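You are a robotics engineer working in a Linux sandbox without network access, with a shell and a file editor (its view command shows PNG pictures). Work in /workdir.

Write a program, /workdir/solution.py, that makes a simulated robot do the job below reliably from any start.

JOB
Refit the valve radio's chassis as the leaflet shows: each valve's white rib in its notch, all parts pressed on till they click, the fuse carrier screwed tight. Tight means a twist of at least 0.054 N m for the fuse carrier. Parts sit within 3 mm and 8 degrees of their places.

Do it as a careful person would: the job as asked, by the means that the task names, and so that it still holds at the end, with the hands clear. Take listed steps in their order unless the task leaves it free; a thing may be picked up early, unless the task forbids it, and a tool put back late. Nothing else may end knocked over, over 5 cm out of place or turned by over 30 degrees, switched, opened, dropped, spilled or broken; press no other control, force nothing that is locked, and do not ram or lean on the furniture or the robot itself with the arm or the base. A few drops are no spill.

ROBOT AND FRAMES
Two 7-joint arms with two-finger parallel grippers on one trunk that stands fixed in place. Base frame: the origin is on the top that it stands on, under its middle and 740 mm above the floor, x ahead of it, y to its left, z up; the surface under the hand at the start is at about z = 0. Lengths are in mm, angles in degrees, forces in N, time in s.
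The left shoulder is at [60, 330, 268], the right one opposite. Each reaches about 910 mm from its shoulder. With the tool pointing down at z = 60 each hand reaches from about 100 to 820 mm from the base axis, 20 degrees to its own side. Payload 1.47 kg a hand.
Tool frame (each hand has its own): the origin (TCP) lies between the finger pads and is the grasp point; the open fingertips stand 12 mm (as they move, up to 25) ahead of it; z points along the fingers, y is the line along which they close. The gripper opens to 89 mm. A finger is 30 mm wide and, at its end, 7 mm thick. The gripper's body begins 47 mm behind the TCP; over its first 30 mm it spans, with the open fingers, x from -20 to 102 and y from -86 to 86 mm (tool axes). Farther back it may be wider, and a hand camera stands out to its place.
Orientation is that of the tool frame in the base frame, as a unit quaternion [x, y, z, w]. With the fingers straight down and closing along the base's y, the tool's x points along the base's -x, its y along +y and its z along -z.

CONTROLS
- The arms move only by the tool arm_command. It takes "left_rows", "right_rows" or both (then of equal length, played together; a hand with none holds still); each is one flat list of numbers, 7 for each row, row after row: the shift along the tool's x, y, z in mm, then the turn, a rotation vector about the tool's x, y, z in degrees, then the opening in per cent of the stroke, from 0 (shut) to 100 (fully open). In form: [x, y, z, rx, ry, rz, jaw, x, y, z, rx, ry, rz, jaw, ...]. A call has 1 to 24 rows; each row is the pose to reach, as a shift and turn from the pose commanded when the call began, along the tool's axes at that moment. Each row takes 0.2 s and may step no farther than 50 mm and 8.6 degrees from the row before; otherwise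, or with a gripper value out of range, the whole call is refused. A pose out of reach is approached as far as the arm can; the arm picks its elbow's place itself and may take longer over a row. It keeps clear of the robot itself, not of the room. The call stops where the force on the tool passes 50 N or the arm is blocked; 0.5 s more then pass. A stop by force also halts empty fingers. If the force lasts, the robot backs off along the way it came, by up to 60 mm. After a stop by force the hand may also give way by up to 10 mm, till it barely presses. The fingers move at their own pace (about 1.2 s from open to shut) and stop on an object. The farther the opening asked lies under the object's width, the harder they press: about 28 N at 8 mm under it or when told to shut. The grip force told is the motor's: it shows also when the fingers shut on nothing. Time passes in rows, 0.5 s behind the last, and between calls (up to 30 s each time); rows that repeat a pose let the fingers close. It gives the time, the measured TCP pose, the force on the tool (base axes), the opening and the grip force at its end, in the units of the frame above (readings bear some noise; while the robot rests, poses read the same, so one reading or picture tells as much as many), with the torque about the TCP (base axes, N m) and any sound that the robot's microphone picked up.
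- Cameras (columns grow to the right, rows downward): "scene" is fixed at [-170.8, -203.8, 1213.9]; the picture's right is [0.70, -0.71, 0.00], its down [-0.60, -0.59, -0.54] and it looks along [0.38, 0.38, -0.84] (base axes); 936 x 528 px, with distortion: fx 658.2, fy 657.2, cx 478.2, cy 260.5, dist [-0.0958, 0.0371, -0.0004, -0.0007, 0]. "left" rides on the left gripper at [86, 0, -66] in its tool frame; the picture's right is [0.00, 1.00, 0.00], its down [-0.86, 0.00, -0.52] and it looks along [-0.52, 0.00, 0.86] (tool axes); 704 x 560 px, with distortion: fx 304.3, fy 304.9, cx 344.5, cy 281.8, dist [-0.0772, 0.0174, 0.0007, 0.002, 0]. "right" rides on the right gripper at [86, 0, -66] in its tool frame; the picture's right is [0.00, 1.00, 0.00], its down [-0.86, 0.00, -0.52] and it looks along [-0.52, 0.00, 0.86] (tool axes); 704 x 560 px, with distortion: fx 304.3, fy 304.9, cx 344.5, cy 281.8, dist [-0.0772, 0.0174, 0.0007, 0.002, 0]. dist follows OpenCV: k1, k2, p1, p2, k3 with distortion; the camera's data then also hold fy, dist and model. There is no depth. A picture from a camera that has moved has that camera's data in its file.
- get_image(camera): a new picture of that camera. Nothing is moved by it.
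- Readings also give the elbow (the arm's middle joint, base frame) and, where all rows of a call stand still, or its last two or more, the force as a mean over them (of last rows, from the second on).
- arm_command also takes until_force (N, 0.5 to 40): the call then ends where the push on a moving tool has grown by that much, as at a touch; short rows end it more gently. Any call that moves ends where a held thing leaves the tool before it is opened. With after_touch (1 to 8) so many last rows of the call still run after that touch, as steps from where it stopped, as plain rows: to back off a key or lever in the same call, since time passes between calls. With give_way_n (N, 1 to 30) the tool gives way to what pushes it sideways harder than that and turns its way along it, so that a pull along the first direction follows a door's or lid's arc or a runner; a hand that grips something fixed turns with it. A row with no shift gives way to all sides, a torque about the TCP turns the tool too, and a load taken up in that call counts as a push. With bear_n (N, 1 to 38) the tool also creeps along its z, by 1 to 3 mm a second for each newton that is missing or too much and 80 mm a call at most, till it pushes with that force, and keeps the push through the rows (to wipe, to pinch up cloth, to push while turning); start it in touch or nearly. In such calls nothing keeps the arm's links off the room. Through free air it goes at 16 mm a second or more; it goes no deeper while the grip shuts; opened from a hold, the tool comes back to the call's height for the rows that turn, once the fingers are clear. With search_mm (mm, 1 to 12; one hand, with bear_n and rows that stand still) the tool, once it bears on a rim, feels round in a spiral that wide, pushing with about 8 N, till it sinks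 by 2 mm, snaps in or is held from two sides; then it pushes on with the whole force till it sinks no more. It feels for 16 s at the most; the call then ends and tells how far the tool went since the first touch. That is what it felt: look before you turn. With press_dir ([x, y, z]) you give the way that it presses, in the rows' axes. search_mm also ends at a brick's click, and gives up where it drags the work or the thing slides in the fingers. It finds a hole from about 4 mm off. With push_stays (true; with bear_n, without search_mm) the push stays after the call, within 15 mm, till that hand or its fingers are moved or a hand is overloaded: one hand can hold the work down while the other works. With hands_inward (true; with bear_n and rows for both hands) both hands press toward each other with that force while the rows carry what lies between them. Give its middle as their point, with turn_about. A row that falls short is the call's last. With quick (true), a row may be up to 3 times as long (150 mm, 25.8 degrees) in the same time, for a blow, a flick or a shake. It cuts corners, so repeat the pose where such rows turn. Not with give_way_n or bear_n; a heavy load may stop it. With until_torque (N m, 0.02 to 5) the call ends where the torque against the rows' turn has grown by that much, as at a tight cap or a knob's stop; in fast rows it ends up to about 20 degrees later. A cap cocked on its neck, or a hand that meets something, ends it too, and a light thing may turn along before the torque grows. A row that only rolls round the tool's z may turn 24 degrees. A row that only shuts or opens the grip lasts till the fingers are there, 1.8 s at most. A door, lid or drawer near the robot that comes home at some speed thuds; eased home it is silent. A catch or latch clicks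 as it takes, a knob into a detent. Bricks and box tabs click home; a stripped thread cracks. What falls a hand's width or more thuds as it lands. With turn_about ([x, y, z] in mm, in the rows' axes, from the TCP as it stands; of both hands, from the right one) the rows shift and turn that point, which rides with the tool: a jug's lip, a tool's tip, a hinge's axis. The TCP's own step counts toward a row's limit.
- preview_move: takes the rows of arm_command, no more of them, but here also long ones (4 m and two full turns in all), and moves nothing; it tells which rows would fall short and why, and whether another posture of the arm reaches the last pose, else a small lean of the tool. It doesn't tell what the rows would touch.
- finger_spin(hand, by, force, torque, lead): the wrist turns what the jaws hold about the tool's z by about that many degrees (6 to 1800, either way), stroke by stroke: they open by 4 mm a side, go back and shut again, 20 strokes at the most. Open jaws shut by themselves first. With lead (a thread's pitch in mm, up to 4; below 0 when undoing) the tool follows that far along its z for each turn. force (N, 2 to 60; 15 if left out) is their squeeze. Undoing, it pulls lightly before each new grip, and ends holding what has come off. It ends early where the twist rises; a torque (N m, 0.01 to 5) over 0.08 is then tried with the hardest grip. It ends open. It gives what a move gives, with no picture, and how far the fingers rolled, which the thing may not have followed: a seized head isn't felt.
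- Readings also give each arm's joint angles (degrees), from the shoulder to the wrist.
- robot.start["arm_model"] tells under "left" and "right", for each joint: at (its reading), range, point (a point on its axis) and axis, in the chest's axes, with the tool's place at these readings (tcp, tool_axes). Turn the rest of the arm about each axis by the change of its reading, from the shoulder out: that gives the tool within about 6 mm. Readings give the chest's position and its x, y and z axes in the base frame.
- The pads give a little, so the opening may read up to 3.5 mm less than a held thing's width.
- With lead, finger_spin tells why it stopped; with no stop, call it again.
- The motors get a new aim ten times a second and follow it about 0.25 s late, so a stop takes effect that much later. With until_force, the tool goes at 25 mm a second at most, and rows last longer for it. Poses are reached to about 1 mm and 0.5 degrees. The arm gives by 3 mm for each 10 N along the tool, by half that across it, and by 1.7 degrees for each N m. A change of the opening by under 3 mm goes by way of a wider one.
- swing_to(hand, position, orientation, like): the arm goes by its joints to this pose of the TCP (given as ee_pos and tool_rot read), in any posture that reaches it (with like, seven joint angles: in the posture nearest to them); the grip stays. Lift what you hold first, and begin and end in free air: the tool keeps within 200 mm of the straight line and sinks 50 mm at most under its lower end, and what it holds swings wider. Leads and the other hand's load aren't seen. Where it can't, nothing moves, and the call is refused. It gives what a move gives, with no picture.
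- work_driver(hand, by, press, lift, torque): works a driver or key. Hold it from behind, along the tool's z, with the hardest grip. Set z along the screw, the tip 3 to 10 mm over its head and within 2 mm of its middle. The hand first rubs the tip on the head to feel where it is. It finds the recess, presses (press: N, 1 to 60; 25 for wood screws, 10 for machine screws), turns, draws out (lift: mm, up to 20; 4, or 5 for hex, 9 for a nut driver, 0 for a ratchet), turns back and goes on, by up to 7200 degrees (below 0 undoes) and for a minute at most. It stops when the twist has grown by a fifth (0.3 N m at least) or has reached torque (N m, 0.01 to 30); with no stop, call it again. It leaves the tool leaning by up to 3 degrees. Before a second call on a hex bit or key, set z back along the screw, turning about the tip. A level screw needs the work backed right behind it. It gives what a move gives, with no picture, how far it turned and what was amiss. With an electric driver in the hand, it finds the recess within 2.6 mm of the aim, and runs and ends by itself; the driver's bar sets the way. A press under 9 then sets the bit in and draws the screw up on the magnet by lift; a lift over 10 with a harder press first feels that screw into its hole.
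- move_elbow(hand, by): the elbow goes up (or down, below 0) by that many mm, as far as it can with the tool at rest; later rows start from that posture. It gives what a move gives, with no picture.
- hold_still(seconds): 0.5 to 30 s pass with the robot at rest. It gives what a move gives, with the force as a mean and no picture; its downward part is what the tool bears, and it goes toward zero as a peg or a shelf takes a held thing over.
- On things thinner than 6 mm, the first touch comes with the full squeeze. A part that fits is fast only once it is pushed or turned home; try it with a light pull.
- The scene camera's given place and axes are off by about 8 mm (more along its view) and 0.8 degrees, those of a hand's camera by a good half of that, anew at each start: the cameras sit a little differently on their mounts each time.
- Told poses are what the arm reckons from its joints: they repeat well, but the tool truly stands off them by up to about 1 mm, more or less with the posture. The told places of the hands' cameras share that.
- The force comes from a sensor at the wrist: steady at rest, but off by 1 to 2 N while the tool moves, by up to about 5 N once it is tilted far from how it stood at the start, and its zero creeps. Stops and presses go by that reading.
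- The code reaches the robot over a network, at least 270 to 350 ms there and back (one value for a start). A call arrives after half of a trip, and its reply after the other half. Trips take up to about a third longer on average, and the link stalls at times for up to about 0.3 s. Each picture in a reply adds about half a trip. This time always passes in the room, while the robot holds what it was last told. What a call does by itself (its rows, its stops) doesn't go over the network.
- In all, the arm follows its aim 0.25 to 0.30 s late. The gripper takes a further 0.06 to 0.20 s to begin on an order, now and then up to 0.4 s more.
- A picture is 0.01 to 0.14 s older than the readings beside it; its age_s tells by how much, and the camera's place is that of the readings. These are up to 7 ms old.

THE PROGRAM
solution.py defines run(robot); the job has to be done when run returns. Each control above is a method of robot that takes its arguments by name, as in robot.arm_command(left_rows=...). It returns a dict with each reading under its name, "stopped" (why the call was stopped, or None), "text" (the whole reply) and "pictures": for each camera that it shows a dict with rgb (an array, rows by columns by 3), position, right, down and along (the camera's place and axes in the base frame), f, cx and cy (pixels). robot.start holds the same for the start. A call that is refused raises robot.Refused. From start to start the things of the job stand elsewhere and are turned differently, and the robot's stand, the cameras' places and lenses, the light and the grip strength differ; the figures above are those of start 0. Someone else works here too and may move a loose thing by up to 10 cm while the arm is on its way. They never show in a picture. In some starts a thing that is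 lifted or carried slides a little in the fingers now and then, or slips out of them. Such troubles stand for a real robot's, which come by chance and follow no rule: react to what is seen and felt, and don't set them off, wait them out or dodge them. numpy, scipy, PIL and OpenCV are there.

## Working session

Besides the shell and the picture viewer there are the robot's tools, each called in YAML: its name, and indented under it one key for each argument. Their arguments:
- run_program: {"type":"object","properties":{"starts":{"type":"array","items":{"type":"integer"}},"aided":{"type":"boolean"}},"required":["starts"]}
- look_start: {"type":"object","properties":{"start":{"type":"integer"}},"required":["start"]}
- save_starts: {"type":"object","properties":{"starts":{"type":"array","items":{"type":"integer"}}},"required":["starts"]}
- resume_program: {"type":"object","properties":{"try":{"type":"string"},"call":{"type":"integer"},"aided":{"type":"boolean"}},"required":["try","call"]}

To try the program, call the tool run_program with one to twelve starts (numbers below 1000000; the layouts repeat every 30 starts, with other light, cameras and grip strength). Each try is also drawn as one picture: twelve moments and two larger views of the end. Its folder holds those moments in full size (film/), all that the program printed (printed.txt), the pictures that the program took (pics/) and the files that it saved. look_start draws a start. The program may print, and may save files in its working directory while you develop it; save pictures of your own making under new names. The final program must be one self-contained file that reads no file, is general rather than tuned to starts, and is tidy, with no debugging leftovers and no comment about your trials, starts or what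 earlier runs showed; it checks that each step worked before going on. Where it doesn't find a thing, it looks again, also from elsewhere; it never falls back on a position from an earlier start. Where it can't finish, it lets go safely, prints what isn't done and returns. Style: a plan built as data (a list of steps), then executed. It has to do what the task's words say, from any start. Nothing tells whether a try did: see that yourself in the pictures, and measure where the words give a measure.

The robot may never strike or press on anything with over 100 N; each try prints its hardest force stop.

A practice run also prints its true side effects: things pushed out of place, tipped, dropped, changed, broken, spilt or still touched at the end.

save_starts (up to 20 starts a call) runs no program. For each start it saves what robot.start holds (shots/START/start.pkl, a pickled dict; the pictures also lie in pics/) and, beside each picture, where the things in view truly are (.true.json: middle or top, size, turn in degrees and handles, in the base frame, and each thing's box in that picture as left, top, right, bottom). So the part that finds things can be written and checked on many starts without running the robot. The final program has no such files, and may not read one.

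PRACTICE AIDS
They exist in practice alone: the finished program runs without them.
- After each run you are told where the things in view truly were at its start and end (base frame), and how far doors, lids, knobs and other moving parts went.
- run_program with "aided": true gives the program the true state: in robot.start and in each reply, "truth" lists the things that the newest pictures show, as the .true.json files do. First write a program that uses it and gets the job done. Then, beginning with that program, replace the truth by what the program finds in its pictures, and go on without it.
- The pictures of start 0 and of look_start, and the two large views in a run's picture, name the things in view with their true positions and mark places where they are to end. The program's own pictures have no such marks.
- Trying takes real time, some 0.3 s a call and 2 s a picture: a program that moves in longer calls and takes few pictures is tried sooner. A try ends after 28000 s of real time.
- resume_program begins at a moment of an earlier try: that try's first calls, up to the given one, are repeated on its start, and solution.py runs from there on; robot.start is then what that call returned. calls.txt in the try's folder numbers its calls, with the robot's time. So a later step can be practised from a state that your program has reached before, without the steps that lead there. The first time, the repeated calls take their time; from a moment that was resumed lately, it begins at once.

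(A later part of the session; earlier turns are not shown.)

```bash
cd /workdir; ls; wc -l src/*; cat src/a_head.py src/b_arm.py
```

```text
__pycache__
data
dev
pics
runs
shots
solution.py
src
src_old
start0
    19 src/a_head.py
   197 src/b_arm.py
   214 src/c_move.py
   272 src/d_view.py
    45 src/e_room.py
    59 src/f_kinds.py
   318 src/g_parts.py
   183 src/h_bench.py
   191 src/i_plan.py
   143 src/j_scout.py
   282 src/k_job.py
    63 src/x_plan.py
   482 src/y_net.py
  2468 total
"""Refit the valve radio's chassis as the leaflet shows.

The job is the list PLAN. The hand cameras find the chassis and the loose parts; each part is then
picked up, brought over its place, pressed home and checked. Lengths are mm, angles degrees.
"""
import base64
import heapq
import itertools
import math
import re
import zlib
from collections import namedtuple
from dataclasses import dataclass, field

import cv2
import numpy as np
from scipy.optimize import least_squares
from scipy.spatial.transform import Rotation

# ---------------------------------------------------------------- geometry

UP = np.array([0.0, 0.0, 1.0])


def turn(axis, degrees):
    """Rotation matrices about a coordinate axis (0, 1 or 2)."""
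    angle = np.radians(np.asarray(degrees, float))
    i, j = (axis + 1) % 3, (axis + 2) % 3
    matrix = np.zeros(angle.shape + (3, 3))
    matrix[..., axis, axis] = 1
    matrix[..., i, i] = matrix[..., j, j] = np.cos(angle)
    matrix[..., j, i] = np.sin(angle)
    matrix[..., i, j] = -np.sin(angle)
    return matrix


def spin(vector):
    """The rotation matrix of a rotation vector in degrees."""
    return cv2.Rodrigues(np.radians(np.asarray(vector, float)))[0]


def spin_of(matrix):
    return Rotation.from_matrix(matrix).as_rotvec(degrees=True)


def length(vector):
    return np.linalg.norm(vector, axis=-1)


def unit(vector):
    return vector / np.maximum(length(vector), 1e-9)[..., None]


def wrap(degrees, period=360):
    return (degrees + period / 2) % period - period / 2


def bearing(vector):
    return np.degrees(np.arctan2(vector[..., 1], vector[..., 0]))


def tool_axes(yaw, pitch):
    """The tool pointing down, its camera toward yaw + 180, leaning about the closing axis."""
    return turn(2, yaw) @ turn(1, pitch + 180)


# ---------------------------------------------------------------- the arms' shape

HANDS = ("left", "right")
OTHER = {"left": "right", "right": "left"}
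SHOULDER = {"left": np.array([60.0, 330, 268]), "right": np.array([60.0, -330, 268])}
JOINT_SIGN = {"left": np.array([-1.0, 1, -1, -1, -1, 1, -1]), "right": np.array([1.0, 1, 1, -1, 1, 1, 1])}
JOINT_ZERO = np.array([0, 0, 0, 180.0, 0, 0, 0])
JOINT_LOW = np.array([-175.0, -116, -175, -3, -175, -95, -175])
JOINT_HIGH = np.array([175.0, 118, 175, 181, 175, 178, 175])
LINKS = (((0, 0, 0), 0), ((0, 0, 0), -90), ((0, -293, 0), 90), ((52.5, 0, 0), 90),
         ((77.5, -342.5, 0), 90), ((0, 0, 0), 90), ((76, 97, 0), -90))
FLANGE = 150.0
FULL_OPENING = 88.8

# Balls that cover the right arm: link, x, y, z in the link's frame, radius.
ARM_BALLS = np.array([
    (0, 0, 0, -240, 52), (0, 0, 0, -195, 48), (0, 0, 0, -150, 48), (0, 0, 0, -105, 48),
    (0, 0, 0, -55, 48), (0, 0, 0, 0, 52), (0, 0, 45, 0, 52), (0, 0, 88, 0, 50),
    (1, 0, -55, 88, 48), (1, 0, -115, 80, 48), (1, 0, -130, 10, 50), (1, 0, -175, 0, 48),
    (2, 0, 0, -65, 48), (2, 15, 0, -20, 48), (2, 52, 0, 0, 50), (2, 52, -50, 0, 50),
    (3, 0, 0, 80, 48), (3, 40, -50, 78, 42), (3, 75, -90, 60, 46), (3, 77, -88, 0, 46),
    (3, 77, -140, 0, 44), (3, 77, -190, 0, 44),
    (4, 0, 25, -110, 34), (4, 0, 60, -60, 32), (4, 0, 55, 0, 42), (4, 0, 0, 0, 44),
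    (5, 35, 0, -10, 44), (5, 76, -25, 0, 44), (5, 76, 20, 0, 44), (5, 76, 60, 0, 42)], float)
ARM_LINK = ARM_BALLS[:, 0].astype(int)
# Balls that cover the gripper's body and its camera: x, y, z in the tool frame, radius.
BODY_BALLS = np.array(
    [(x, y, -65, 18) for x in (-4, 16) for y in (-35, -12, 12, 35)]
    + [(0, y, z, 38) for y in (-14, 14) for z in (-100, -140)]
    + [(-46, y, z, 17) for y in (-9, 9) for z in (-92, -114)]
    + [(x, y, z, 15) for x, z in ((84, -82), (95, -76), (104, -96)) for y in (-10, 10)]
    + [(60, 0, -110, 14)], float)


def fingertip(opening):
    """How far the fingertips stand ahead of the TCP."""
    return -30.0 + math.sqrt(55.0 ** 2 - (opening / 2 - 9) ** 2)


def hand_balls(opening):
    """Balls that cover the whole gripper at this opening."""
    half, tip = opening / 2, fingertip(opening)
    finger = [(x, half + y, tip - z, 3.5) for x in (-11.5, -4, 4, 11.5)
              for y, z in ((3.5, 3.5), (8.5, 12))]
    finger += [(x, half + 8, tip - z, 4) for x in (-11, 11) for z in (23, 34)]
    finger += [(x, half + 9, tip - 46, 8) for x in (-7, 7)]
    finger += [(0, half + 26, tip - 60, 9), (0, 45 + 0.37 * opening, tip - 70 - 0.1 * opening, 9)]
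    finger = np.array(finger + [(4, 13 + 0.3 * opening, -48, 11)])
    return np.r_[BODY_BALLS, finger, finger * (1, -1, 1, 1)]


def link_frames(hand, joints):
    """Origins and axes of the seven links and of the tool, for any array of postures."""
    angles = np.asarray(joints, float) * JOINT_SIGN[hand] + JOINT_ZERO
    origin, axes, origins, frames = SHOULDER[hand], np.eye(3), [], []
    for i, (offset, twist) in enumerate(LINKS):
        origin = origin + axes @ np.array(offset, float)
        axes = axes @ turn(0, twist) @ turn(2, angles[..., i])
        origins.append(np.broadcast_to(origin, angles.shape[:-1] + (3,)))
        frames.append(axes)
    return np.stack(origins + [origin + FLANGE * axes[..., 2]], -2), np.stack(frames + [axes], -3)


def tool_pose(hand, joints):
    origins, frames = link_frames(hand, joints)
    return origins[..., 7, :], frames[..., 7, :, :]


def carry_balls(balls, position, axes):
    """Balls given in a frame, put into the base frame."""
    centres = position[..., None, :] + balls[:, :3] @ np.swapaxes(axes, -1, -2)
    return np.concatenate([centres, np.broadcast_to(balls[:, 3:], centres.shape[:-1] + (1,))], -1)


def arm_balls(hand, joints):
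    origins, frames = link_frames(hand, joints)
    offsets = ARM_BALLS[:, 1:4].copy()
    if hand == "left":
        offsets[np.arange(len(offsets)), 1 + ARM_LINK % 2] *= -1
    centres = origins[..., ARM_LINK, :] + (frames[..., ARM_LINK, :, :] @ offsets[..., None])[..., 0]
    return np.concatenate([centres, np.broadcast_to(ARM_BALLS[:, 4:], centres.shape[:-1] + (1,))], -1)


def ball_gap(some, others):
    """The least distance between two sets of balls."""
    a, b = some[..., :3], others[..., :3]
    squares = (a * a).sum(-1)[..., None] + (b * b).sum(-1)[..., None, :] - 2 * a @ np.swapaxes(b, -1, -2)
    return (np.sqrt(np.maximum(squares, 0)) - some[..., None, 3] - others[..., None, :, 3]).min((-1, -2))


def own_gap(arm, hand):
    """The least distance between the parts of one arm that can meet."""
    return np.min([ball_gap(hand, arm[..., :23, :]), ball_gap(arm[..., 22:, :], arm[..., :14, :]),
                   ball_gap(arm[..., 19:22, :], arm[..., :10, :])], 0)


def postures(hand, position, axes):
    """All postures that reach the given poses, over a grid of last joint angles (NaN: none)."""
    last = np.arange(-171.0, 172, 3)
    position, axes = position[..., None, :], axes[..., None, :, :]
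    wrist_axes = axes @ turn(2, -last) @ turn(0, 90)
    reach = position - FLANGE * axes[..., 2] - wrist_axes @ np.array([76.0, 97, 0]) - SHOULDER[hand]
    upper, fore, found = math.hypot(293, 52.5), math.hypot(342.5, 77.5), []
    with np.errstate(invalid="ignore", divide="ignore"):
        bend = np.arccos((length(reach) ** 2 - upper ** 2 - fore ** 2) / (2 * upper * fore))
        q4 = np.degrees(math.atan2(293, 52.5) + math.atan2(342.5, 77.5) - bend)
        elbow_axes = turn(0, 90) @ turn(2, q4)
        line3 = unit(np.array([52.5, 0, 293]) + elbow_axes @ np.array([77.5, -342.5, 0]))
        cos5 = -(elbow_axes[..., 1] * line3).sum(-1)
        side3 = -elbow_axes[..., 1] - cos5[..., None] * line3
        line = unit(reach)
        cos6 = (wrist_axes[..., 2] * line).sum(-1)
        side6 = unit(wrist_axes[..., 2] - cos6[..., None] * line)
        swivel = (-cos5 / length(side3) * cos6 / np.sqrt(1 - cos6 ** 2))[..., None]
        frame3 = np.stack([line3, unit(side3), np.cross(line3, unit(side3))], -2)
        for branch in (1, -1):
            side = swivel * side6 + branch * np.sqrt(1 - swivel ** 2) * np.cross(line, side6)
            top = np.stack([line, side, np.cross(line, side)], -1) @ frame3
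            rest = np.swapaxes(top @ elbow_axes @ turn(0, 90), -1, -2) @ wrist_axes
            q5, q6 = np.arctan2(rest[..., 0, 2], -rest[..., 1, 2]), np.arctan2(rest[..., 2, 0], rest[..., 2, 1])
            for flip in (1, -1):
                angles = (np.arctan2(flip * top[..., 1, 2], flip * top[..., 0, 2]),
                          flip * np.arccos(top[..., 2, 2].clip(-1, 1)),
                          np.arctan2(flip * top[..., 2, 1], -flip * top[..., 2, 0]),
                          np.radians(q4), q5, q6, np.radians(last) + 0 * q5)
                found.append((np.degrees(np.stack(angles, -1)) - JOINT_ZERO) * JOINT_SIGN[hand])
        found = np.concatenate(found, -2)
        found[~((found > JOINT_LOW + 3) & (found < JOINT_HIGH - 3)).all(-1)] = np.nan
    return found


def glide(hand, joints, shift, steps=4):
    """The postures along a straight move of the tool, by least joint motion (NaN: out of reach)."""
    joints = np.array(joints, float)
    start, axes = tool_pose(hand, joints)
    way = []
    for k in range(1, steps + 1):
        for _ in range(3):
            origins, frames = link_frames(hand, joints)
            hinges = frames[..., :7, :, 2] * JOINT_SIGN[hand][:, None]
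            rates = np.concatenate([np.cross(hinges, origins[..., 7:, :] - origins[..., :7, :]), 200 * hinges], -1)
            error = np.concatenate([start + shift * k / steps - origins[..., 7, :],
                                    100 * np.cross(frames[..., 7, :, :], axes, axis=-2).sum(-1)], -1)
            effort = np.linalg.solve(np.swapaxes(rates, -1, -2) @ rates + 20 * np.eye(6), error[..., None])
            joints = joints + np.degrees(rates @ effort)[..., 0].clip(-20, 20)
        good = (length(error) < 2) & ((joints > JOINT_LOW + 2) & (joints < JOINT_HIGH - 2)).all(-1)
        way.append(np.where(good[..., None], joints, np.nan))
    return np.stack(way, -2)
```

```bash
cd /workdir; cat src/c_move.py
```

```text
# ---------------------------------------------------------------- moving clear of the room

class Trouble(Exception):
    """A step did not go as planned."""


class NoWay(Trouble):
    """An arm finds no clear way to a posture."""


FELL_SHORT = "the arm fell short"
Prism = namedtuple("Prism", "x y half_x half_y yaw top rounding bottom lean")


def prism(centre, half, yaw, top, rounding=0.0, bottom=-1000.0, lean=0.0):
    """An obstacle whose footprint is a rectangle widened by a radius; it may lean along its own x."""
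    return Prism(centre[0], centre[1], half[0], half[1], yaw, top, rounding, bottom, lean)


def prism_gaps(balls, prisms):
    """The distance of each ball from the nearest of the prisms."""
    x, y, half_x, half_y, yaw, top, rounding, bottom, lean = np.asarray(prisms, np.float32).T
    balls = balls.astype(np.float32)
    cos, sin = np.cos(np.radians(yaw)), np.sin(np.radians(yaw))
    dx, dy, z = balls[..., 0:1] - x, balls[..., 1:2] - y, balls[..., 2:3]
    a, b = (abs(dx * cos + dy * sin - lean * z) - half_x) / np.hypot(1, lean), abs(dy * cos - dx * sin) - half_y
    side, above = beyond(a, b) - rounding, np.maximum(z - top, bottom - z)
    return beyond(side, above).min(-1) - balls[..., 3]


def beyond(a, b):
    """The distance from a corner, given those from its two faces."""
    return np.sqrt(np.maximum(a, 0) ** 2 + np.maximum(b, 0) ** 2) + np.minimum(np.maximum(a, b), 0)


def tool_gap(balls, prisms):
    """The room that a gripper has to spare among prisms on the table; its body wants more than its fingers."""
    gaps = np.minimum(prism_gaps(balls, prisms), balls[..., 2] - balls[..., 3])
    gaps[..., :len(BODY_BALLS)] -= 4
    return gaps.min(-1)


def posture_cost(joints):
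    """How awkward a posture is: twisted, folded over at the wrist or near a joint's end."""
    room = np.minimum(joints - JOINT_LOW, JOINT_HIGH - joints)
    return (0.25 * abs(joints[..., 2]) + 0.25 * abs(joints[..., 4]) + 0.5 * np.maximum(10 - joints[..., 5], 0)
            + np.maximum(15 - room, 0).sum(-1))


def swing_time(start, goal):
    return 1.5 + abs(goal - start).max(-1) / 55


class Arms:
    """Both arms: their last readings, straight moves, and swings that keep clear of the room."""

    def __init__(self, robot):
        self.robot = robot
        self.reply = robot.start
        self.aim = {hand: self.pose(hand) for hand in HANDS}
        self.jaw = {hand: FULL_OPENING for hand in HANDS}
        self.load = {hand: np.zeros((0, 4)) for hand in HANDS}
        self.trail = {hand: [self.joints(hand)] for hand in HANDS}
        self.sounds = []

    def pose(self, hand):
        return (np.array(self.reply[hand + "_ee_pos"], float),
                Rotation.from_quat(self.reply[hand + "_tool_rot"]).as_matrix())

    def joints(self, hand):
        return np.array(self.reply[hand + "_joint angles"], float)

    def opening(self, hand):
        return self.reply[hand + "_opening"]

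    def balls(self, hand, joints=None, laden=True):
        """Balls that cover an arm with its gripper and load, as it stands or in another posture."""
        joints = self.joints(hand) if joints is None else joints
        gripper = np.r_[hand_balls(self.opening(hand)), self.load[hand][:None if laden else 0]]
        return np.concatenate([arm_balls(hand, joints), carry_balls(gripper, *tool_pose(hand, joints))], -2)

    def note(self, hand, reply):
        """Take in the reply to a move; each sound is kept with where the arm was before and after."""
        before, self.reply = self.balls(hand), reply
        for sound in re.findall(r"\w+", " ".join(re.findall(r"heard: (.*)", reply["text"]))):
            self.sounds.append((sound, np.r_[before, self.balls(hand)]))
        return reply["stopped"]

    def astray(self, hand, shift, angle):
        (position, axes), (aimed_at, aimed_along) = self.pose(hand), self.aim[hand]
        return length(position - aimed_at) > shift or length(spin_of(axes.T @ aimed_along)) > angle

    def move(self, hand, position=None, axes=None, jaw=None, step=45.0, dwell=0, **options):
        """Go straight to a pose; returns why the move was stopped, or None."""
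        self.jaw[hand] = self.jaw[hand] if jaw is None else min(max(jaw, 0.0), FULL_OPENING)
        position = self.aim[hand][0] if position is None else np.asarray(position, float)
        axes = self.aim[hand][1] if axes is None else axes
        while True:
            origin, frame = self.aim[hand]
            change = np.r_[(position - origin) @ frame, spin_of(frame.T @ axes)]
            count = max(1, math.ceil(max(length(change[:3]) / step, length(change[3:]) / 8) - 1e-6))
            done = min(count, 24 - dwell)
            rows = [float(value) for k in [*range(1, done + 1)] + [done] * dwell
                    for value in (*(change * k / count), 100 * (self.jaw[hand] / FULL_OPENING))]
            stopped = self.note(hand, self.robot.arm_command(**{hand + "_rows": rows}, **options))
            change *= done / count
            self.aim[hand] = (origin + frame @ change[:3], frame @ spin(change[3:]))
            if not stopped and "bear_n" not in options and ("out of reach" in self.reply["text"] or self.astray(hand, 8, 4)):
                stopped = FELL_SHORT
            if stopped or "bear_n" in options or self.astray(hand, 1.5, 0.7):
                self.aim[hand] = self.pose(hand)
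            if stopped or done == count:
                return stopped

    @staticmethod
    def gaps(hand, joints, obstacles, gripper, others):
        """Room to spare in these postures: to the obstacles, within the arm, to the other arm."""
        arm, tool = arm_balls(hand, joints), carry_balls(gripper, *tool_pose(hand, joints))
        outer = np.minimum(prism_gaps(arm[..., 6:, :], obstacles).min(-1) - 10, tool_gap(tool, obstacles))
        return np.stack([outer, own_gap(arm, tool), ball_gap(np.concatenate([arm[..., 6:, :], tool], -2), others)], -1)

    def waypoints(self, hand, ends, scatter):
        """The two ends of a swing, and postures that it may go by."""
        shifted = [glide(hand, ends, np.array(shift))[:, -1]
                   for shift in ((0, 0, 90), (0, 0, 200), (-60, -60, 50), (70, 0, 60))]
        nodes = shifted + [ends + (q1, 0, 0, 0, 0, 0, 0) for q1 in (-20, 20)]
        for share, (q2, q4) in itertools.product((0, 0.25, 0.5, 0.75, 1), ((-10, 115), (-25, 125), (5, 100))):
            q1, q7 = ((1 - share, share) @ ends)[[0, 6]]
            nodes.append([(q1, q2, 0, q4, 0, 180 - q4 - q2, q7)])
        nodes.append(((0.65, 0.35), (0.35, 0.65)) @ shifted[1])
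        nodes.append([(*node[:6], q7) for node in shifted[1] for q7 in ends[:, 6]])
        nodes = np.concatenate([ends, self.trail[hand][-10:]] + nodes)
        if scatter:
            random = np.random.default_rng(scatter)
            nodes = np.r_[nodes, ends[np.arange(150) % 2] + random.normal(0, scatter, (150, 7))]
        sound = ((nodes > JOINT_LOW + 2) & (nodes < JOINT_HIGH - 2)).all(-1)
        return np.r_[ends, nodes[2:][sound[2:]]]

    def route(self, hand, goal, obstacles, barred=(), scatter=0):
        """Postures to swing through to the goal, or None where there is no clear way."""
        others, gripper = self.balls(OTHER[hand]), np.r_[hand_balls(self.opening(hand)), self.load[hand]]
        nodes = self.waypoints(hand, np.array([self.joints(hand), goal]), scatter)
        wanted = np.array([20.0, 30, 45])
        spare = self.gaps(hand, nodes, obstacles, gripper, others)
        usable = [i for i in range(len(nodes)) if i < 2 or (spare[i] >= wanted - (scatter > 0) * 10).all()]

        def clear(i, j):
            if any(abs(nodes[i] - a).max() < 8 and abs(nodes[j] - b).max() < 8 for a, b in barred):
                return False
            share = np.linspace(0, 1, 4 + int(abs(nodes[j] - nodes[i]).max() / 4))[:, None]
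            way = (1 - share) * nodes[i] + share * nodes[j]
            track = tool_pose(hand, way)[0]
            line = unit(track[-1] - track[0])
            along = ((track - track[0]) @ line).clip(0, length(track[-1] - track[0]))
            if (length(track - track[0] - along[:, None] * line).max() > 175
                    or track[:, 2].min() < min(track[0, 2], track[-1, 2]) - 38):
                return False
            need = np.minimum(wanted, np.minimum(spare[i] - 3 + 60 * share, spare[j] - 3 + 60 * (1 - share)))
            return (self.gaps(hand, way, obstacles, gripper, others) >= need).all()

        queue, reached = [(0.0, 0.0, (0,))], set()
        while queue:
            _, cost, path = heapq.heappop(queue)
            last = path[-1]
            if last in reached or (len(path) > 1 and not clear(path[-2], last)):
                continue
            if last == 1:
                return nodes[list(path[1:])]
            reached.add(last)
            for node in usable:
                if node not in reached:
                    total = cost + swing_time(nodes[last], nodes[node])
                    rest = 0 if node == 1 else swing_time(nodes[node], goal)
                    heapq.heappush(queue, (total + rest, total, path + (node,)))
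        return self.route(hand, goal, obstacles, barred, scatter + 12) if scatter < 24 else None

    def swing(self, hand, goal, obstacles):
        """Bring an arm into a posture by way of free air."""
        barred = []
        for _ in range(6):
            if abs(self.joints(hand) - goal).max() < 0.3:
                return
            way = self.route(hand, goal, obstacles, barred)
            if way is None:
                break
            for joints in way:
                position, axes = tool_pose(hand, joints)
                try:
                    stopped = self.note(hand, self.robot.swing_to(
                        hand=hand, position=position.tolist(), like=joints.tolist(),
                        orientation=Rotation.from_matrix(axes).as_quat().tolist()))
                except self.robot.Refused:
                    barred.append((self.joints(hand), joints))
                    break
                self.aim[hand] = self.pose(hand) if stopped else (position, axes)
                if stopped:
                    raise Trouble(f"the {hand} arm's swing was stopped: {stopped}")
                self.trail[hand].append(joints)
            else:
                return
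        raise NoWay(f"the {hand} arm finds no clear way")

    def settle(self, hand, positions, axes, obstacles, gripper, others, room=22, ranks=(0, 3, 7, 12, 20)):
        """For each pose the handiest clear posture and its cost (infinite: there is none)."""
        found = postures(hand, positions, axes)
        costs = np.nan_to_num(posture_cost(found) + 2 * swing_time(self.joints(hand), found), nan=np.inf)
        order = np.argsort(costs, -1)[:, ranks]
        found, costs = np.take_along_axis(found, order[..., None], 1), np.take_along_axis(costs, order, 1)
        real = np.isfinite(costs)
        if real.any():
            spare = self.gaps(hand, found[real], obstacles, gripper, others)
            costs[real] += np.where((spare >= (room, 30, 45)).all(-1),
                                    np.maximum((22, 60, 80) - spare, 0) @ (1, 0.4, 0.2), np.inf)
        return found[np.arange(len(found)), costs.argmin(-1)], costs.min(-1)
```

```bash
cd /workdir; cat src/d_view.py src/e_room.py src/f_kinds.py
```

```text
# ---------------------------------------------------------------- pictures

class View:
    """One picture with its camera, and the balls that may stand in front of things."""

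    def __init__(self, camera, picture, screens, mount=np.zeros(6)):
        self.camera, self.rgb = camera, picture["rgb"]
        self.size = np.array(self.rgb.shape[1::-1])
        self.focal, self.centre = np.array([picture["f"], picture["fy"]]), np.array([picture["cx"], picture["cy"]])
        self.lens = np.array(picture["dist"], float)
        axes = np.array([picture["right"], picture["down"], picture["along"]], float).T
        self.told = (np.array(picture["position"], float), Rotation.from_matrix(axes).as_matrix())
        self.correct(mount)
        self.smooth = cv2.GaussianBlur(self.rgb, (0, 0), 0.6)
        self.robot_depth = self.cover(screens)

    def correct(self, offset):
        """Shift and turn the camera from its told place, in its own axes."""
        self.position, self.axes = self.told[0] + self.told[1] @ offset[:3], self.told[1] @ spin(offset[3:])

    def project(self, points):
        """Pixels of points; what lies behind or far beside the camera lands outside the picture."""
        local = (points - self.position) @ self.axes
        depth = np.maximum(local[..., 2], np.hypot(local[..., 0], local[..., 1]) / 2.2 + 1e-3)
        x, y = local[..., 0] / depth, local[..., 1] / depth
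        k1, k2, p1, p2 = self.lens[:4]
        r2 = x * x + y * y
        radial = 1 + r2 * (k1 + k2 * r2)
        return self.centre + self.focal * np.stack([x * radial + 2 * p1 * x * y + p2 * (r2 + 2 * x * x),
                                                    y * radial + 2 * p2 * x * y + p1 * (r2 + 2 * y * y)], -1)

    def rays(self, pixels):
        flat = ((np.asarray(pixels, float) - self.centre) / self.focal).reshape(-1, 1, 2)
        flat = cv2.undistortPointsIter(flat, np.eye(3), self.lens, None, None, (cv2.TERM_CRITERIA_COUNT, 20, 0))
        return unit(np.c_[flat[:, 0], np.ones(len(flat))] @ self.axes.T).reshape(np.shape(pixels)[:-1] + (3,))

    def on_level(self, pixels, height):
        """Where the pixels' rays meet a level plane."""
        rays = self.rays(pixels)
        return self.position + rays * ((height - self.position[2]) / np.minimum(rays[..., 2], -0.05))[..., None]

    def outline(self, points):
        return cv2.convexHull(self.project(points).astype(np.float32))[:, 0]

    def cover(self, balls):
        """For each pixel, the distance of the nearest ball that covers it."""
        depth = np.full(self.rgb.shape[:2], 60000, np.uint16)
        offsets = balls[:, :3] - self.position
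        ahead = offsets @ self.axes[:, 2] > np.maximum(0.3 * length(offsets), 0.7 * balls[:, 3])
        for i in sorted(np.flatnonzero(ahead), key=lambda i: -length(offsets[i])):
            sight = unit(offsets[i])
            side = unit(np.cross(sight, self.axes[:, 0] + 0.01))
            rim = balls[i, :3] + circle(1.05 * balls[i, 3] + 3, 0, 12) @ np.array([side, np.cross(sight, side), sight])
            cv2.fillConvexPoly(depth, self.outline(rim).round().astype(np.int32), float(length(offsets[i])))
        return depth

    def sees(self, points, margin=3):
        """Which points lie in the picture with none of the robot before them, and their pixels."""
        pixels = self.project(points)
        inside = ((pixels > margin) & (pixels < self.size - 1 - margin)).all(-1)
        column, row = np.moveaxis(pixels.round().clip(0, self.size - 1).astype(int), -1, 0)
        return inside & (self.robot_depth[row, column] > length(points - self.position)), pixels


def circle(radius, height, count):
    angle = np.linspace(0, 2 * np.pi, count, endpoint=False)
    return np.stack([radius * np.cos(angle), radius * np.sin(angle), np.full(count, float(height))], -1)


def sample(image, pixels):
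    """The image's values at any array of pixels."""
    grid = pixels.astype(np.float32).reshape(-1, pixels.shape[-2] if pixels.ndim > 1 else 1, 2)
    values = cv2.remap(image, grid, None, cv2.INTER_LINEAR, borderMode=cv2.BORDER_REPLICATE)
    return values.reshape(pixels.shape[:-1] + image.shape[2:]).astype(np.float32)


def hidden(eye, points, prisms):
    """Which points some of the prisms hide from an eye."""
    offsets = eye - points
    steps = np.minimum(np.arange(6, 160, 11.0), length(offsets)[..., None] - 1)[..., None]
    way = points[..., None, :] + steps * unit(offsets)[..., None, :]
    return (prism_gaps(np.concatenate([way, 0 * steps], -1), prisms) < -0.5).any(-1)


def level_grid(low, high, step, height):
    """Points of a level plane; rows run along y and columns along x."""
    x, y = np.meshgrid(np.arange(low[0], high[0], step), np.arange(low[1], high[1], step))
    return np.stack([x, y, np.full(x.shape, float(height))], -1)


def tone(rgb):
    return np.log(np.asarray(rgb, np.float32) + 12)


def slopes(function, values):
    """A function's value and its derivatives by each of its arguments."""
    middle = function(values)
    return middle, np.stack([(function(values + 0.01 * step) - middle) / 0.01 for step in np.eye(len(values))], -1)


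# ---------------------------------------------------------------- the chassis

PLATE_HALF, PLATE_TOP, PLATE_GREY, WOOD = (175.0, 107.5), 45.0, (102, 100, 91), (115, 85, 50)
Patch = namedtuple("Patch", "centre half height colour around")
# The painted patches of the chassis: rectangles have two half sizes, discs a radius.
PATCHES = [Patch((0, 0), (174.0, 106.6), 43.4, PLATE_GREY, (78, 62, 44)),
           Patch((69.6, -40), (92.7, 15.2), 48, (170, 150, 100), (50, 40, 30)),
           *(Patch(centre, radius, PLATE_TOP, colour, PLATE_GREY) for centre, radius, colour in (
               ((-135, 75), 22.5, (36, 32, 28)), ((-72, 75), 22.5, (150, 143, 135)),
               ((-135, 12), 23.5, (105, 38, 31)), ((-15, 12), 23.5, (138, 100, 38)), ((105, 12), 23.5, (57, 70, 94)),
               ((-148, -62), 15, (47, 86, 51)), ((-103, -62), 15, (161, 132, 35)), ((-58, -62), 15, (84, 52, 93))))]
TRANSFORMER = ((128, 76), (39, 25))


def patch_edge(patch):
    """Points along a patch's edge, with the outward direction at each."""
    if np.isscalar(patch.half):
        outward = circle(1, 0, int(1.2 * patch.half))
        return (*patch.centre, patch.height) + patch.half * outward, outward
    points, outward = [], []
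    for axis, sign in itertools.product((0, 1), (1, -1)):
        for along in np.linspace(6 - patch.half[1 - axis], patch.half[1 - axis] - 6, int(patch.half[1 - axis] / 5)):
            points.append(np.eye(3)[axis] * sign * patch.half[axis] + np.eye(3)[1 - axis] * along)
            outward.append(np.eye(3)[axis] * sign)
    return (*patch.centre, patch.height) + np.array(points), np.array(outward)


def chassis_picture(yaw, step, reach):
    """The empty chassis on the table as seen from above, and the pixels that count."""
    spots = level_grid((-reach, -reach), (reach + 1, reach + 1), step, 0) @ turn(2, yaw)
    picture = np.tile(tone(WOOD), spots.shape[:2] + (1,))
    for patch in PATCHES + [Patch(*TRANSFORMER, 0, (50, 36, 30), None)]:
        offsets = spots[..., :2] - patch.centre
        picture[length(offsets) < patch.half if np.isscalar(patch.half)
                else (abs(offsets) < patch.half).all(-1)] = tone(patch.colour)
    return picture, (abs(spots[..., :2]) < np.add(PLATE_HALF, 12)).all(-1)


def hues(tones):
    """Colour apart from brightness, and a little of the brightness."""
    return tones @ np.array([[0.7, 0.4, 0.2], [0, -0.8, 0.2], [-0.7, 0.4, 0.2]], np.float32)


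def mosaic(views, grid):
    """The tones of a level grid of points, averaged over the pictures, and where they were seen."""
    total, weights = np.zeros(grid.shape, np.float32), np.zeros(grid.shape[:2], np.float32)
    for view in views:
        (seen, pixels), offsets = view.sees(grid), grid - view.position
        weight = seen * (view.focal[0] * offsets[..., 2] / length(offsets) ** 2) ** 4
        total += weight[..., None] * tone(sample(cv2.GaussianBlur(view.smooth, (0, 0), 1), pixels))
        weights += weight
    return total / np.maximum(weights, 1e-9)[..., None], weights > 0.004


def match_chassis(views):
    """The best match of the chassis in some pictures: score, x, y, yaw."""
    step, reach, best = 6.0, 216, (0.0, 0, 0, 0)
    grid = level_grid((-100, -550), (730, 950), step, PLATE_TOP)
    picture, seen = mosaic(views, grid)
    if seen.sum() < 2000:
        return best
    picture = hues(picture)
    weight = seen.astype(np.float32)
    picture = (picture - picture[seen].mean(0)) * weight[..., None]
    energy = (picture ** 2).sum(-1)

    def correlate(image, kernel):
        return cv2.matchTemplate(image, kernel, cv2.TM_CCORR)

    for yaw in range(0, 360, 5):
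        model, counts = chassis_picture(yaw, step, reach)
        model, counts = hues(model), counts.astype(np.float32)
        model = (model - model[counts > 0].mean(0)) * counts[..., None]
        area = np.maximum(correlate(weight, counts), 1)
        sums = [(correlate(picture[..., c], counts), correlate(weight, model[..., c])) for c in range(3)]
        joint = correlate(picture, model) - sum(a * b for a, b in sums) / area
        spread = correlate(energy, counts) - sum(a * a for a, _ in sums) / area
        score = joint / np.sqrt(np.maximum(spread, 5) * (model ** 2).sum())
        row, column = np.unravel_index(score.argmax(), score.shape)
        best = max(best, (score[row, column], *(grid[row, column, :2] + reach), yaw))
    return best


class Chassis:
    """The chassis' place and the hand cameras' seats on their mounts, refined by every picture of it."""

    MOUNT = np.array([3.3, 3.3, 6.5, 0.35, 0.35, 0.35])
    ARM_ERROR = np.array([0.5, 0.5, 0.4, 0.1, 0.1, 0.1])
    CREEP = np.r_[np.zeros(12), 0.03, 0.03, 0, 0.005]
    SLOTS = {"left": slice(0, 6), "right": slice(6, 12)}

    def __init__(self):
        self.state = np.zeros(16)
        self.spread = np.diag(np.r_[self.MOUNT, self.MOUNT, np.ones(4)] ** 2)
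        edges = [patch_edge(patch) for patch in PATCHES]
        self.points, self.outward = (np.concatenate(each) for each in zip(*edges))
        self.contrast = np.concatenate([np.tile(np.subtract(patch.around, patch.colour), (len(points), 1))
                                        for patch, (points, _) in zip(PATCHES, edges)])

    def guess(self, x, y, yaw):
        self.state[12:] = x, y, 0, yaw
        self.spread[12:], self.spread[:, 12:] = 0, 0
        self.spread[12:, 12:] = np.diag(np.array([6, 6, 0.3, 2]) ** 2)

    @property
    def yaw(self):
        return self.state[15]

    def place(self, points):
        """Points given in the chassis' frame, in the base frame."""
        return self.state[12:15] + np.asarray(points, float) @ turn(2, self.yaw).T

    def mount(self, camera):
        return self.state[self.SLOTS[camera]] if camera in HANDS else np.zeros(6)

    def fit(self, view, mounted):
        """Refine by the edges in a hand's picture; returns how many edge points were due and how many fit."""
        links = np.zeros((10, 22))
        links[:6, self.SLOTS[view.camera]] = links[:6, 16:] = np.eye(6)
        links[6:, 12:16] = np.eye(4)
        prior = np.r_[self.state, np.zeros(6)]
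        spread = np.zeros((22, 22))
        spread[:16, :16], spread[16:, 16:] = self.spread + np.diag(self.CREEP ** 2), np.diag(self.ARM_ERROR ** 2)

        def placed(values, points=self.points):
            view.correct(values[:6])
            return values[6:9] + points @ turn(2, values[9]).T

        state = prior
        doubt = np.sqrt(np.diag(links @ spread @ links.T))
        for window in (12, 9, 6, 4, 3, 2, 2)[0 if doubt.max() > 2.5 else 2:]:
            pixels, rates = slopes(lambda values: view.project(placed(values)), links @ state)
            along, across = (view.project(placed(links @ state, self.points + step)) - pixels
                             for step in (np.cross(UP, self.outward), self.outward))
            normals = unit(along[:, ::-1] * (1, -1))
            normals *= np.sign((normals * across).sum(-1))[:, None]
            points = placed(links @ state)
            due = (view.sees(points, window + 2)[0] & ((normals * across).sum(-1) > 0.3)
                   & ~hidden(view.position, points, mounted))
            if due.sum() < 40:
                view.correct(self.mount(view.camera))
                return int(due.sum()), 0
            shifts, found = edge_shifts(view.smooth, pixels, normals, self.contrast, window)
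            found &= due
            rates, start = np.einsum("ni,nij->nj", normals, rates)[found] @ links, state
            for _ in range(4):
                misses = shifts[found] - rates @ (state - start)
                weights = 1 / (0.4 + window / 10) ** 2 / (1 + (misses / (0.2 * window + 0.1)) ** 2)
                information = np.linalg.inv(spread) + rates.T @ (weights[:, None] * rates)
                state = prior + np.linalg.solve(information, rates.T @ (weights * (shifts[found] + rates @ (start - prior))))
        good = int((abs(misses) < 0.8).sum())
        if good < max(40, 0.45 * due.sum()):
            view.correct(self.mount(view.camera))
            return int(due.sum()), 0
        self.state, self.spread = state[:16], np.linalg.inv(information)[:16, :16]
        view.correct((links @ state)[:6])
        return int(due.sum()), good


def edge_shifts(image, pixels, normals, contrast, window):
    """How far along each normal an edge of the expected colour contrast lies, and whether there is one."""
    steps = np.arange(-window - 0.75, window + 0.8, 0.25)
    profile = sample(image, pixels[:, None] + normals[:, None] * steps[:, None])
    change = profile[:, 6:] - profile[:, :-6]
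    wanted = (change * unit(contrast)[:, None]).sum(-1)
    strength = wanted - 0.7 * np.sqrt(np.maximum((change ** 2).sum(-1) - wanted ** 2, 0))
    peak = strength.argmax(1)
    inner = peak.clip(1, strength.shape[1] - 2)
    before, at, after = (wanted[np.arange(len(peak)), inner + k] for k in (-1, 0, 1))
    fine = (0.5 * (before - after) / np.minimum(before - 2 * at + after, -1e-4)).clip(-2, 2)
    return steps[3:-3][inner] + 0.25 * fine, (peak == inner) & (strength.max(1) > 0.05 * length(contrast))

# ---------------------------------------------------------------- the room

MAST = [prism((0, 0), (0, 0), 0, 62, 50), prism((-19, 0), (91, 30), 0, 106, bottom=84),
        prism((-5, 0), (30, 25), 0, 90), prism((19, 0), (3, 0), 0, 1000, 19, 100, -0.23)]
ARM_FEET = [each for x, y, _ in SHOULDER.values()
            for each in (prism((x, y), (0, 0), 0, 14, 64), prism((x - 70, y), (30, 25), 0, 70))]
LEAFLET_HALF, LEAFLET_RISE = 210.0, np.array([152.0, 0, 267])


def find_leaflet(views, near):
    """Score, middle of the foot and yaw of the leaning leaflet, by its white margin."""
    rise, reach = unit(LEAFLET_RISE), length(LEAFLET_RISE)
    border = [(across, up, 0, sign) for across in np.linspace(-195, 195, 14) for up, sign in ((0, -1), (reach, 1))]
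    border += [(sign * LEAFLET_HALF, up, sign, 0) for up in np.linspace(15, reach - 15, 10) for sign in (-1, 1)]
    border, frame = np.array(border), np.array([(0, 1, 0), rise])
    best = np.array([500.0, near, 0])
    for spans, step, band in (((130, 220, 12), (10, 10, 3), 9), ((12, 12, 3), (3, 3, 1), 4), ((3, 3, 1), (1, 1, 0.5), 3)):
        tries = best + np.array(list(itertools.product(*(np.arange(-a, a + 0.1, b) for a, b in zip(spans, step)))))
        total, count = np.zeros((2, len(tries), len(border)), np.float32)
        for view in views:
            white = cv2.GaussianBlur(tone(view.smooth.min(-1)), (0, 0), band / 5)
            (seen, inner), (also, outer) = (
                view.sees((border[:, :2] + side * border[:, 2:]) @ frame @ turn(2, -tries[:, 2])
                          + (tries * (1, 1, 0))[:, None]) for side in (-band, band))
            seen &= also
            total += seen * (sample(white, inner) - sample(white, outer)).clip(-0.3, 0.5)
            count += seen
        scores = (total / (count + 0.3)).mean(-1)
        best = tries[scores.argmax()]
    return (scores.max(), *best)


def table_edge(views, axis, span, start):
    """How far the wood is seen to reach along x or y from a start, and whether it ends there."""
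    low, high = np.zeros(2), np.zeros(2)
    low[axis], high[axis], (low[1 - axis], high[1 - axis]) = start, start + 700, span
    tones, seen = mosaic(views, level_grid(low, high, 4, 0))
    warmth = np.moveaxis(np.where(seen, tones[..., 0] - tones[..., 2], np.nan), 1 - axis, 0)
    known = np.cumprod(np.isfinite(warmth).sum(1) >= 10).sum()
    if known < 12:
        return start, False
    warmth = np.nanpercentile(warmth[:known], 60, axis=1)
    bare = np.convolve(warmth < np.median(warmth[:10]) - 0.2, np.ones(3), "valid") == 3
    return start + 4.0 * (bare.argmax() if bare.any() else known), bool(bare.any())

# ---------------------------------------------------------------- the parts

@dataclass(frozen=True)
class Kind:
    """A kind of part in its own frame: z up from its foot, x toward its rib or across a flat side."""
    name: str
    profile: tuple          # pairs of height and radius; for a box, of height and half size along x
    floor: float = 0.0      # the fingertips stay above this height
    entry: float = 0.0      # how far above its seat it may first touch
    breadth: float = 0.0    # a box's half size along y
    symmetry: int = 0       # how many turns about z look alike; 0 for a round part

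    @property
    def height(self):
        return self.profile[-1][0]

    @property
    def radius(self):
        return max(radius for _, radius in self.profile)

    @property
    def keyed(self):
        return self.symmetry == 1

    def waist(self):
        """Heights, a millimetre apart, at which it is at its widest."""
        heights = np.arange(self.height)
        return heights[np.interp(heights, *zip(*self.profile)) > self.radius - 0.8]

    def rings(self, count=24):
        """Its surface as level rings of points."""
        if not self.breadth:
            return np.array([circle(radius, height, count) for height, radius in self.profile])
        square = circle(1, 0, count)
        square /= abs(square).max(-1, keepdims=True)
        return np.array([square * (radius, self.breadth, 0) + height * UP for height, radius in self.profile])

    def balls(self):
        radius = math.hypot(self.radius, self.breadth)
        count = math.ceil(self.height / radius)
        return np.array([(0, 0, z, 1.1 * radius) for z in (np.arange(count) + 0.5) * self.height / count])


RIB_RADIUS = 13.9
VALVE_BASE = ((0, 12.3), (19.9, 12.3))
SMALL_VALVE = VALVE_BASE + ((20, 13), (26, 14.3), (54, 14.3), (65, 8.5), (68, 3.6), (76, 3.4))
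KNOB = Kind("brown knob", ((0, 14), (17.5, 14), (20, 11.5)), 5, 13)
COILS = [Kind(colour + " coil", ((0, 10.5), (36, 10.5)), 14, 19) for colour in ("purple", "yellow", "green")]
LINK = Kind("white voltage link", ((0, 7), (24, 7)), 11, 9, 12, 2)
FUSE = Kind("fuse carrier", ((0, 4.5), (11.9, 4.5), (12, 9.5), (26.5, 9.5), (28, 8)), 14, 10)
CAPACITOR = Kind("orange capacitor", ((0, 12.3), (56.5, 12.3), (58, 11)), 24, 13)
FILTER = Kind("square filter can", ((0, 15.5), (52, 15.5)), 18, 41, 15.5, 4)
BLUE, GOLD, RED = (Kind(colour + " valve", SMALL_VALVE, 28, 11, 0, 1) for colour in ("blue", "gold", "red"))
SILVER = Kind("silver valve", VALVE_BASE + ((20, 14), (26, 16.5), (74, 16.5), (85, 11), (92, 2)), 36, 11, 0, 1)
BLACK = Kind("black valve", VALVE_BASE + ((20, 13), (57, 20.5), (61, 20.5), (74, 13.6), (86, 13), (93, 8.5), (96, 1)), 46, 11, 0, 1)
CAN = Kind("screening can", ((0, 19.5), (64, 19.5)), 36, 77)
BLOCK = Kind("wooden block", ((0, 22), (12, 22)), breadth=22, symmetry=4)
KINDS = [KNOB, *COILS, LINK, FUSE, CAPACITOR, FILTER, BLUE, GOLD, RED, SILVER, BLACK, CAN, BLOCK]
```

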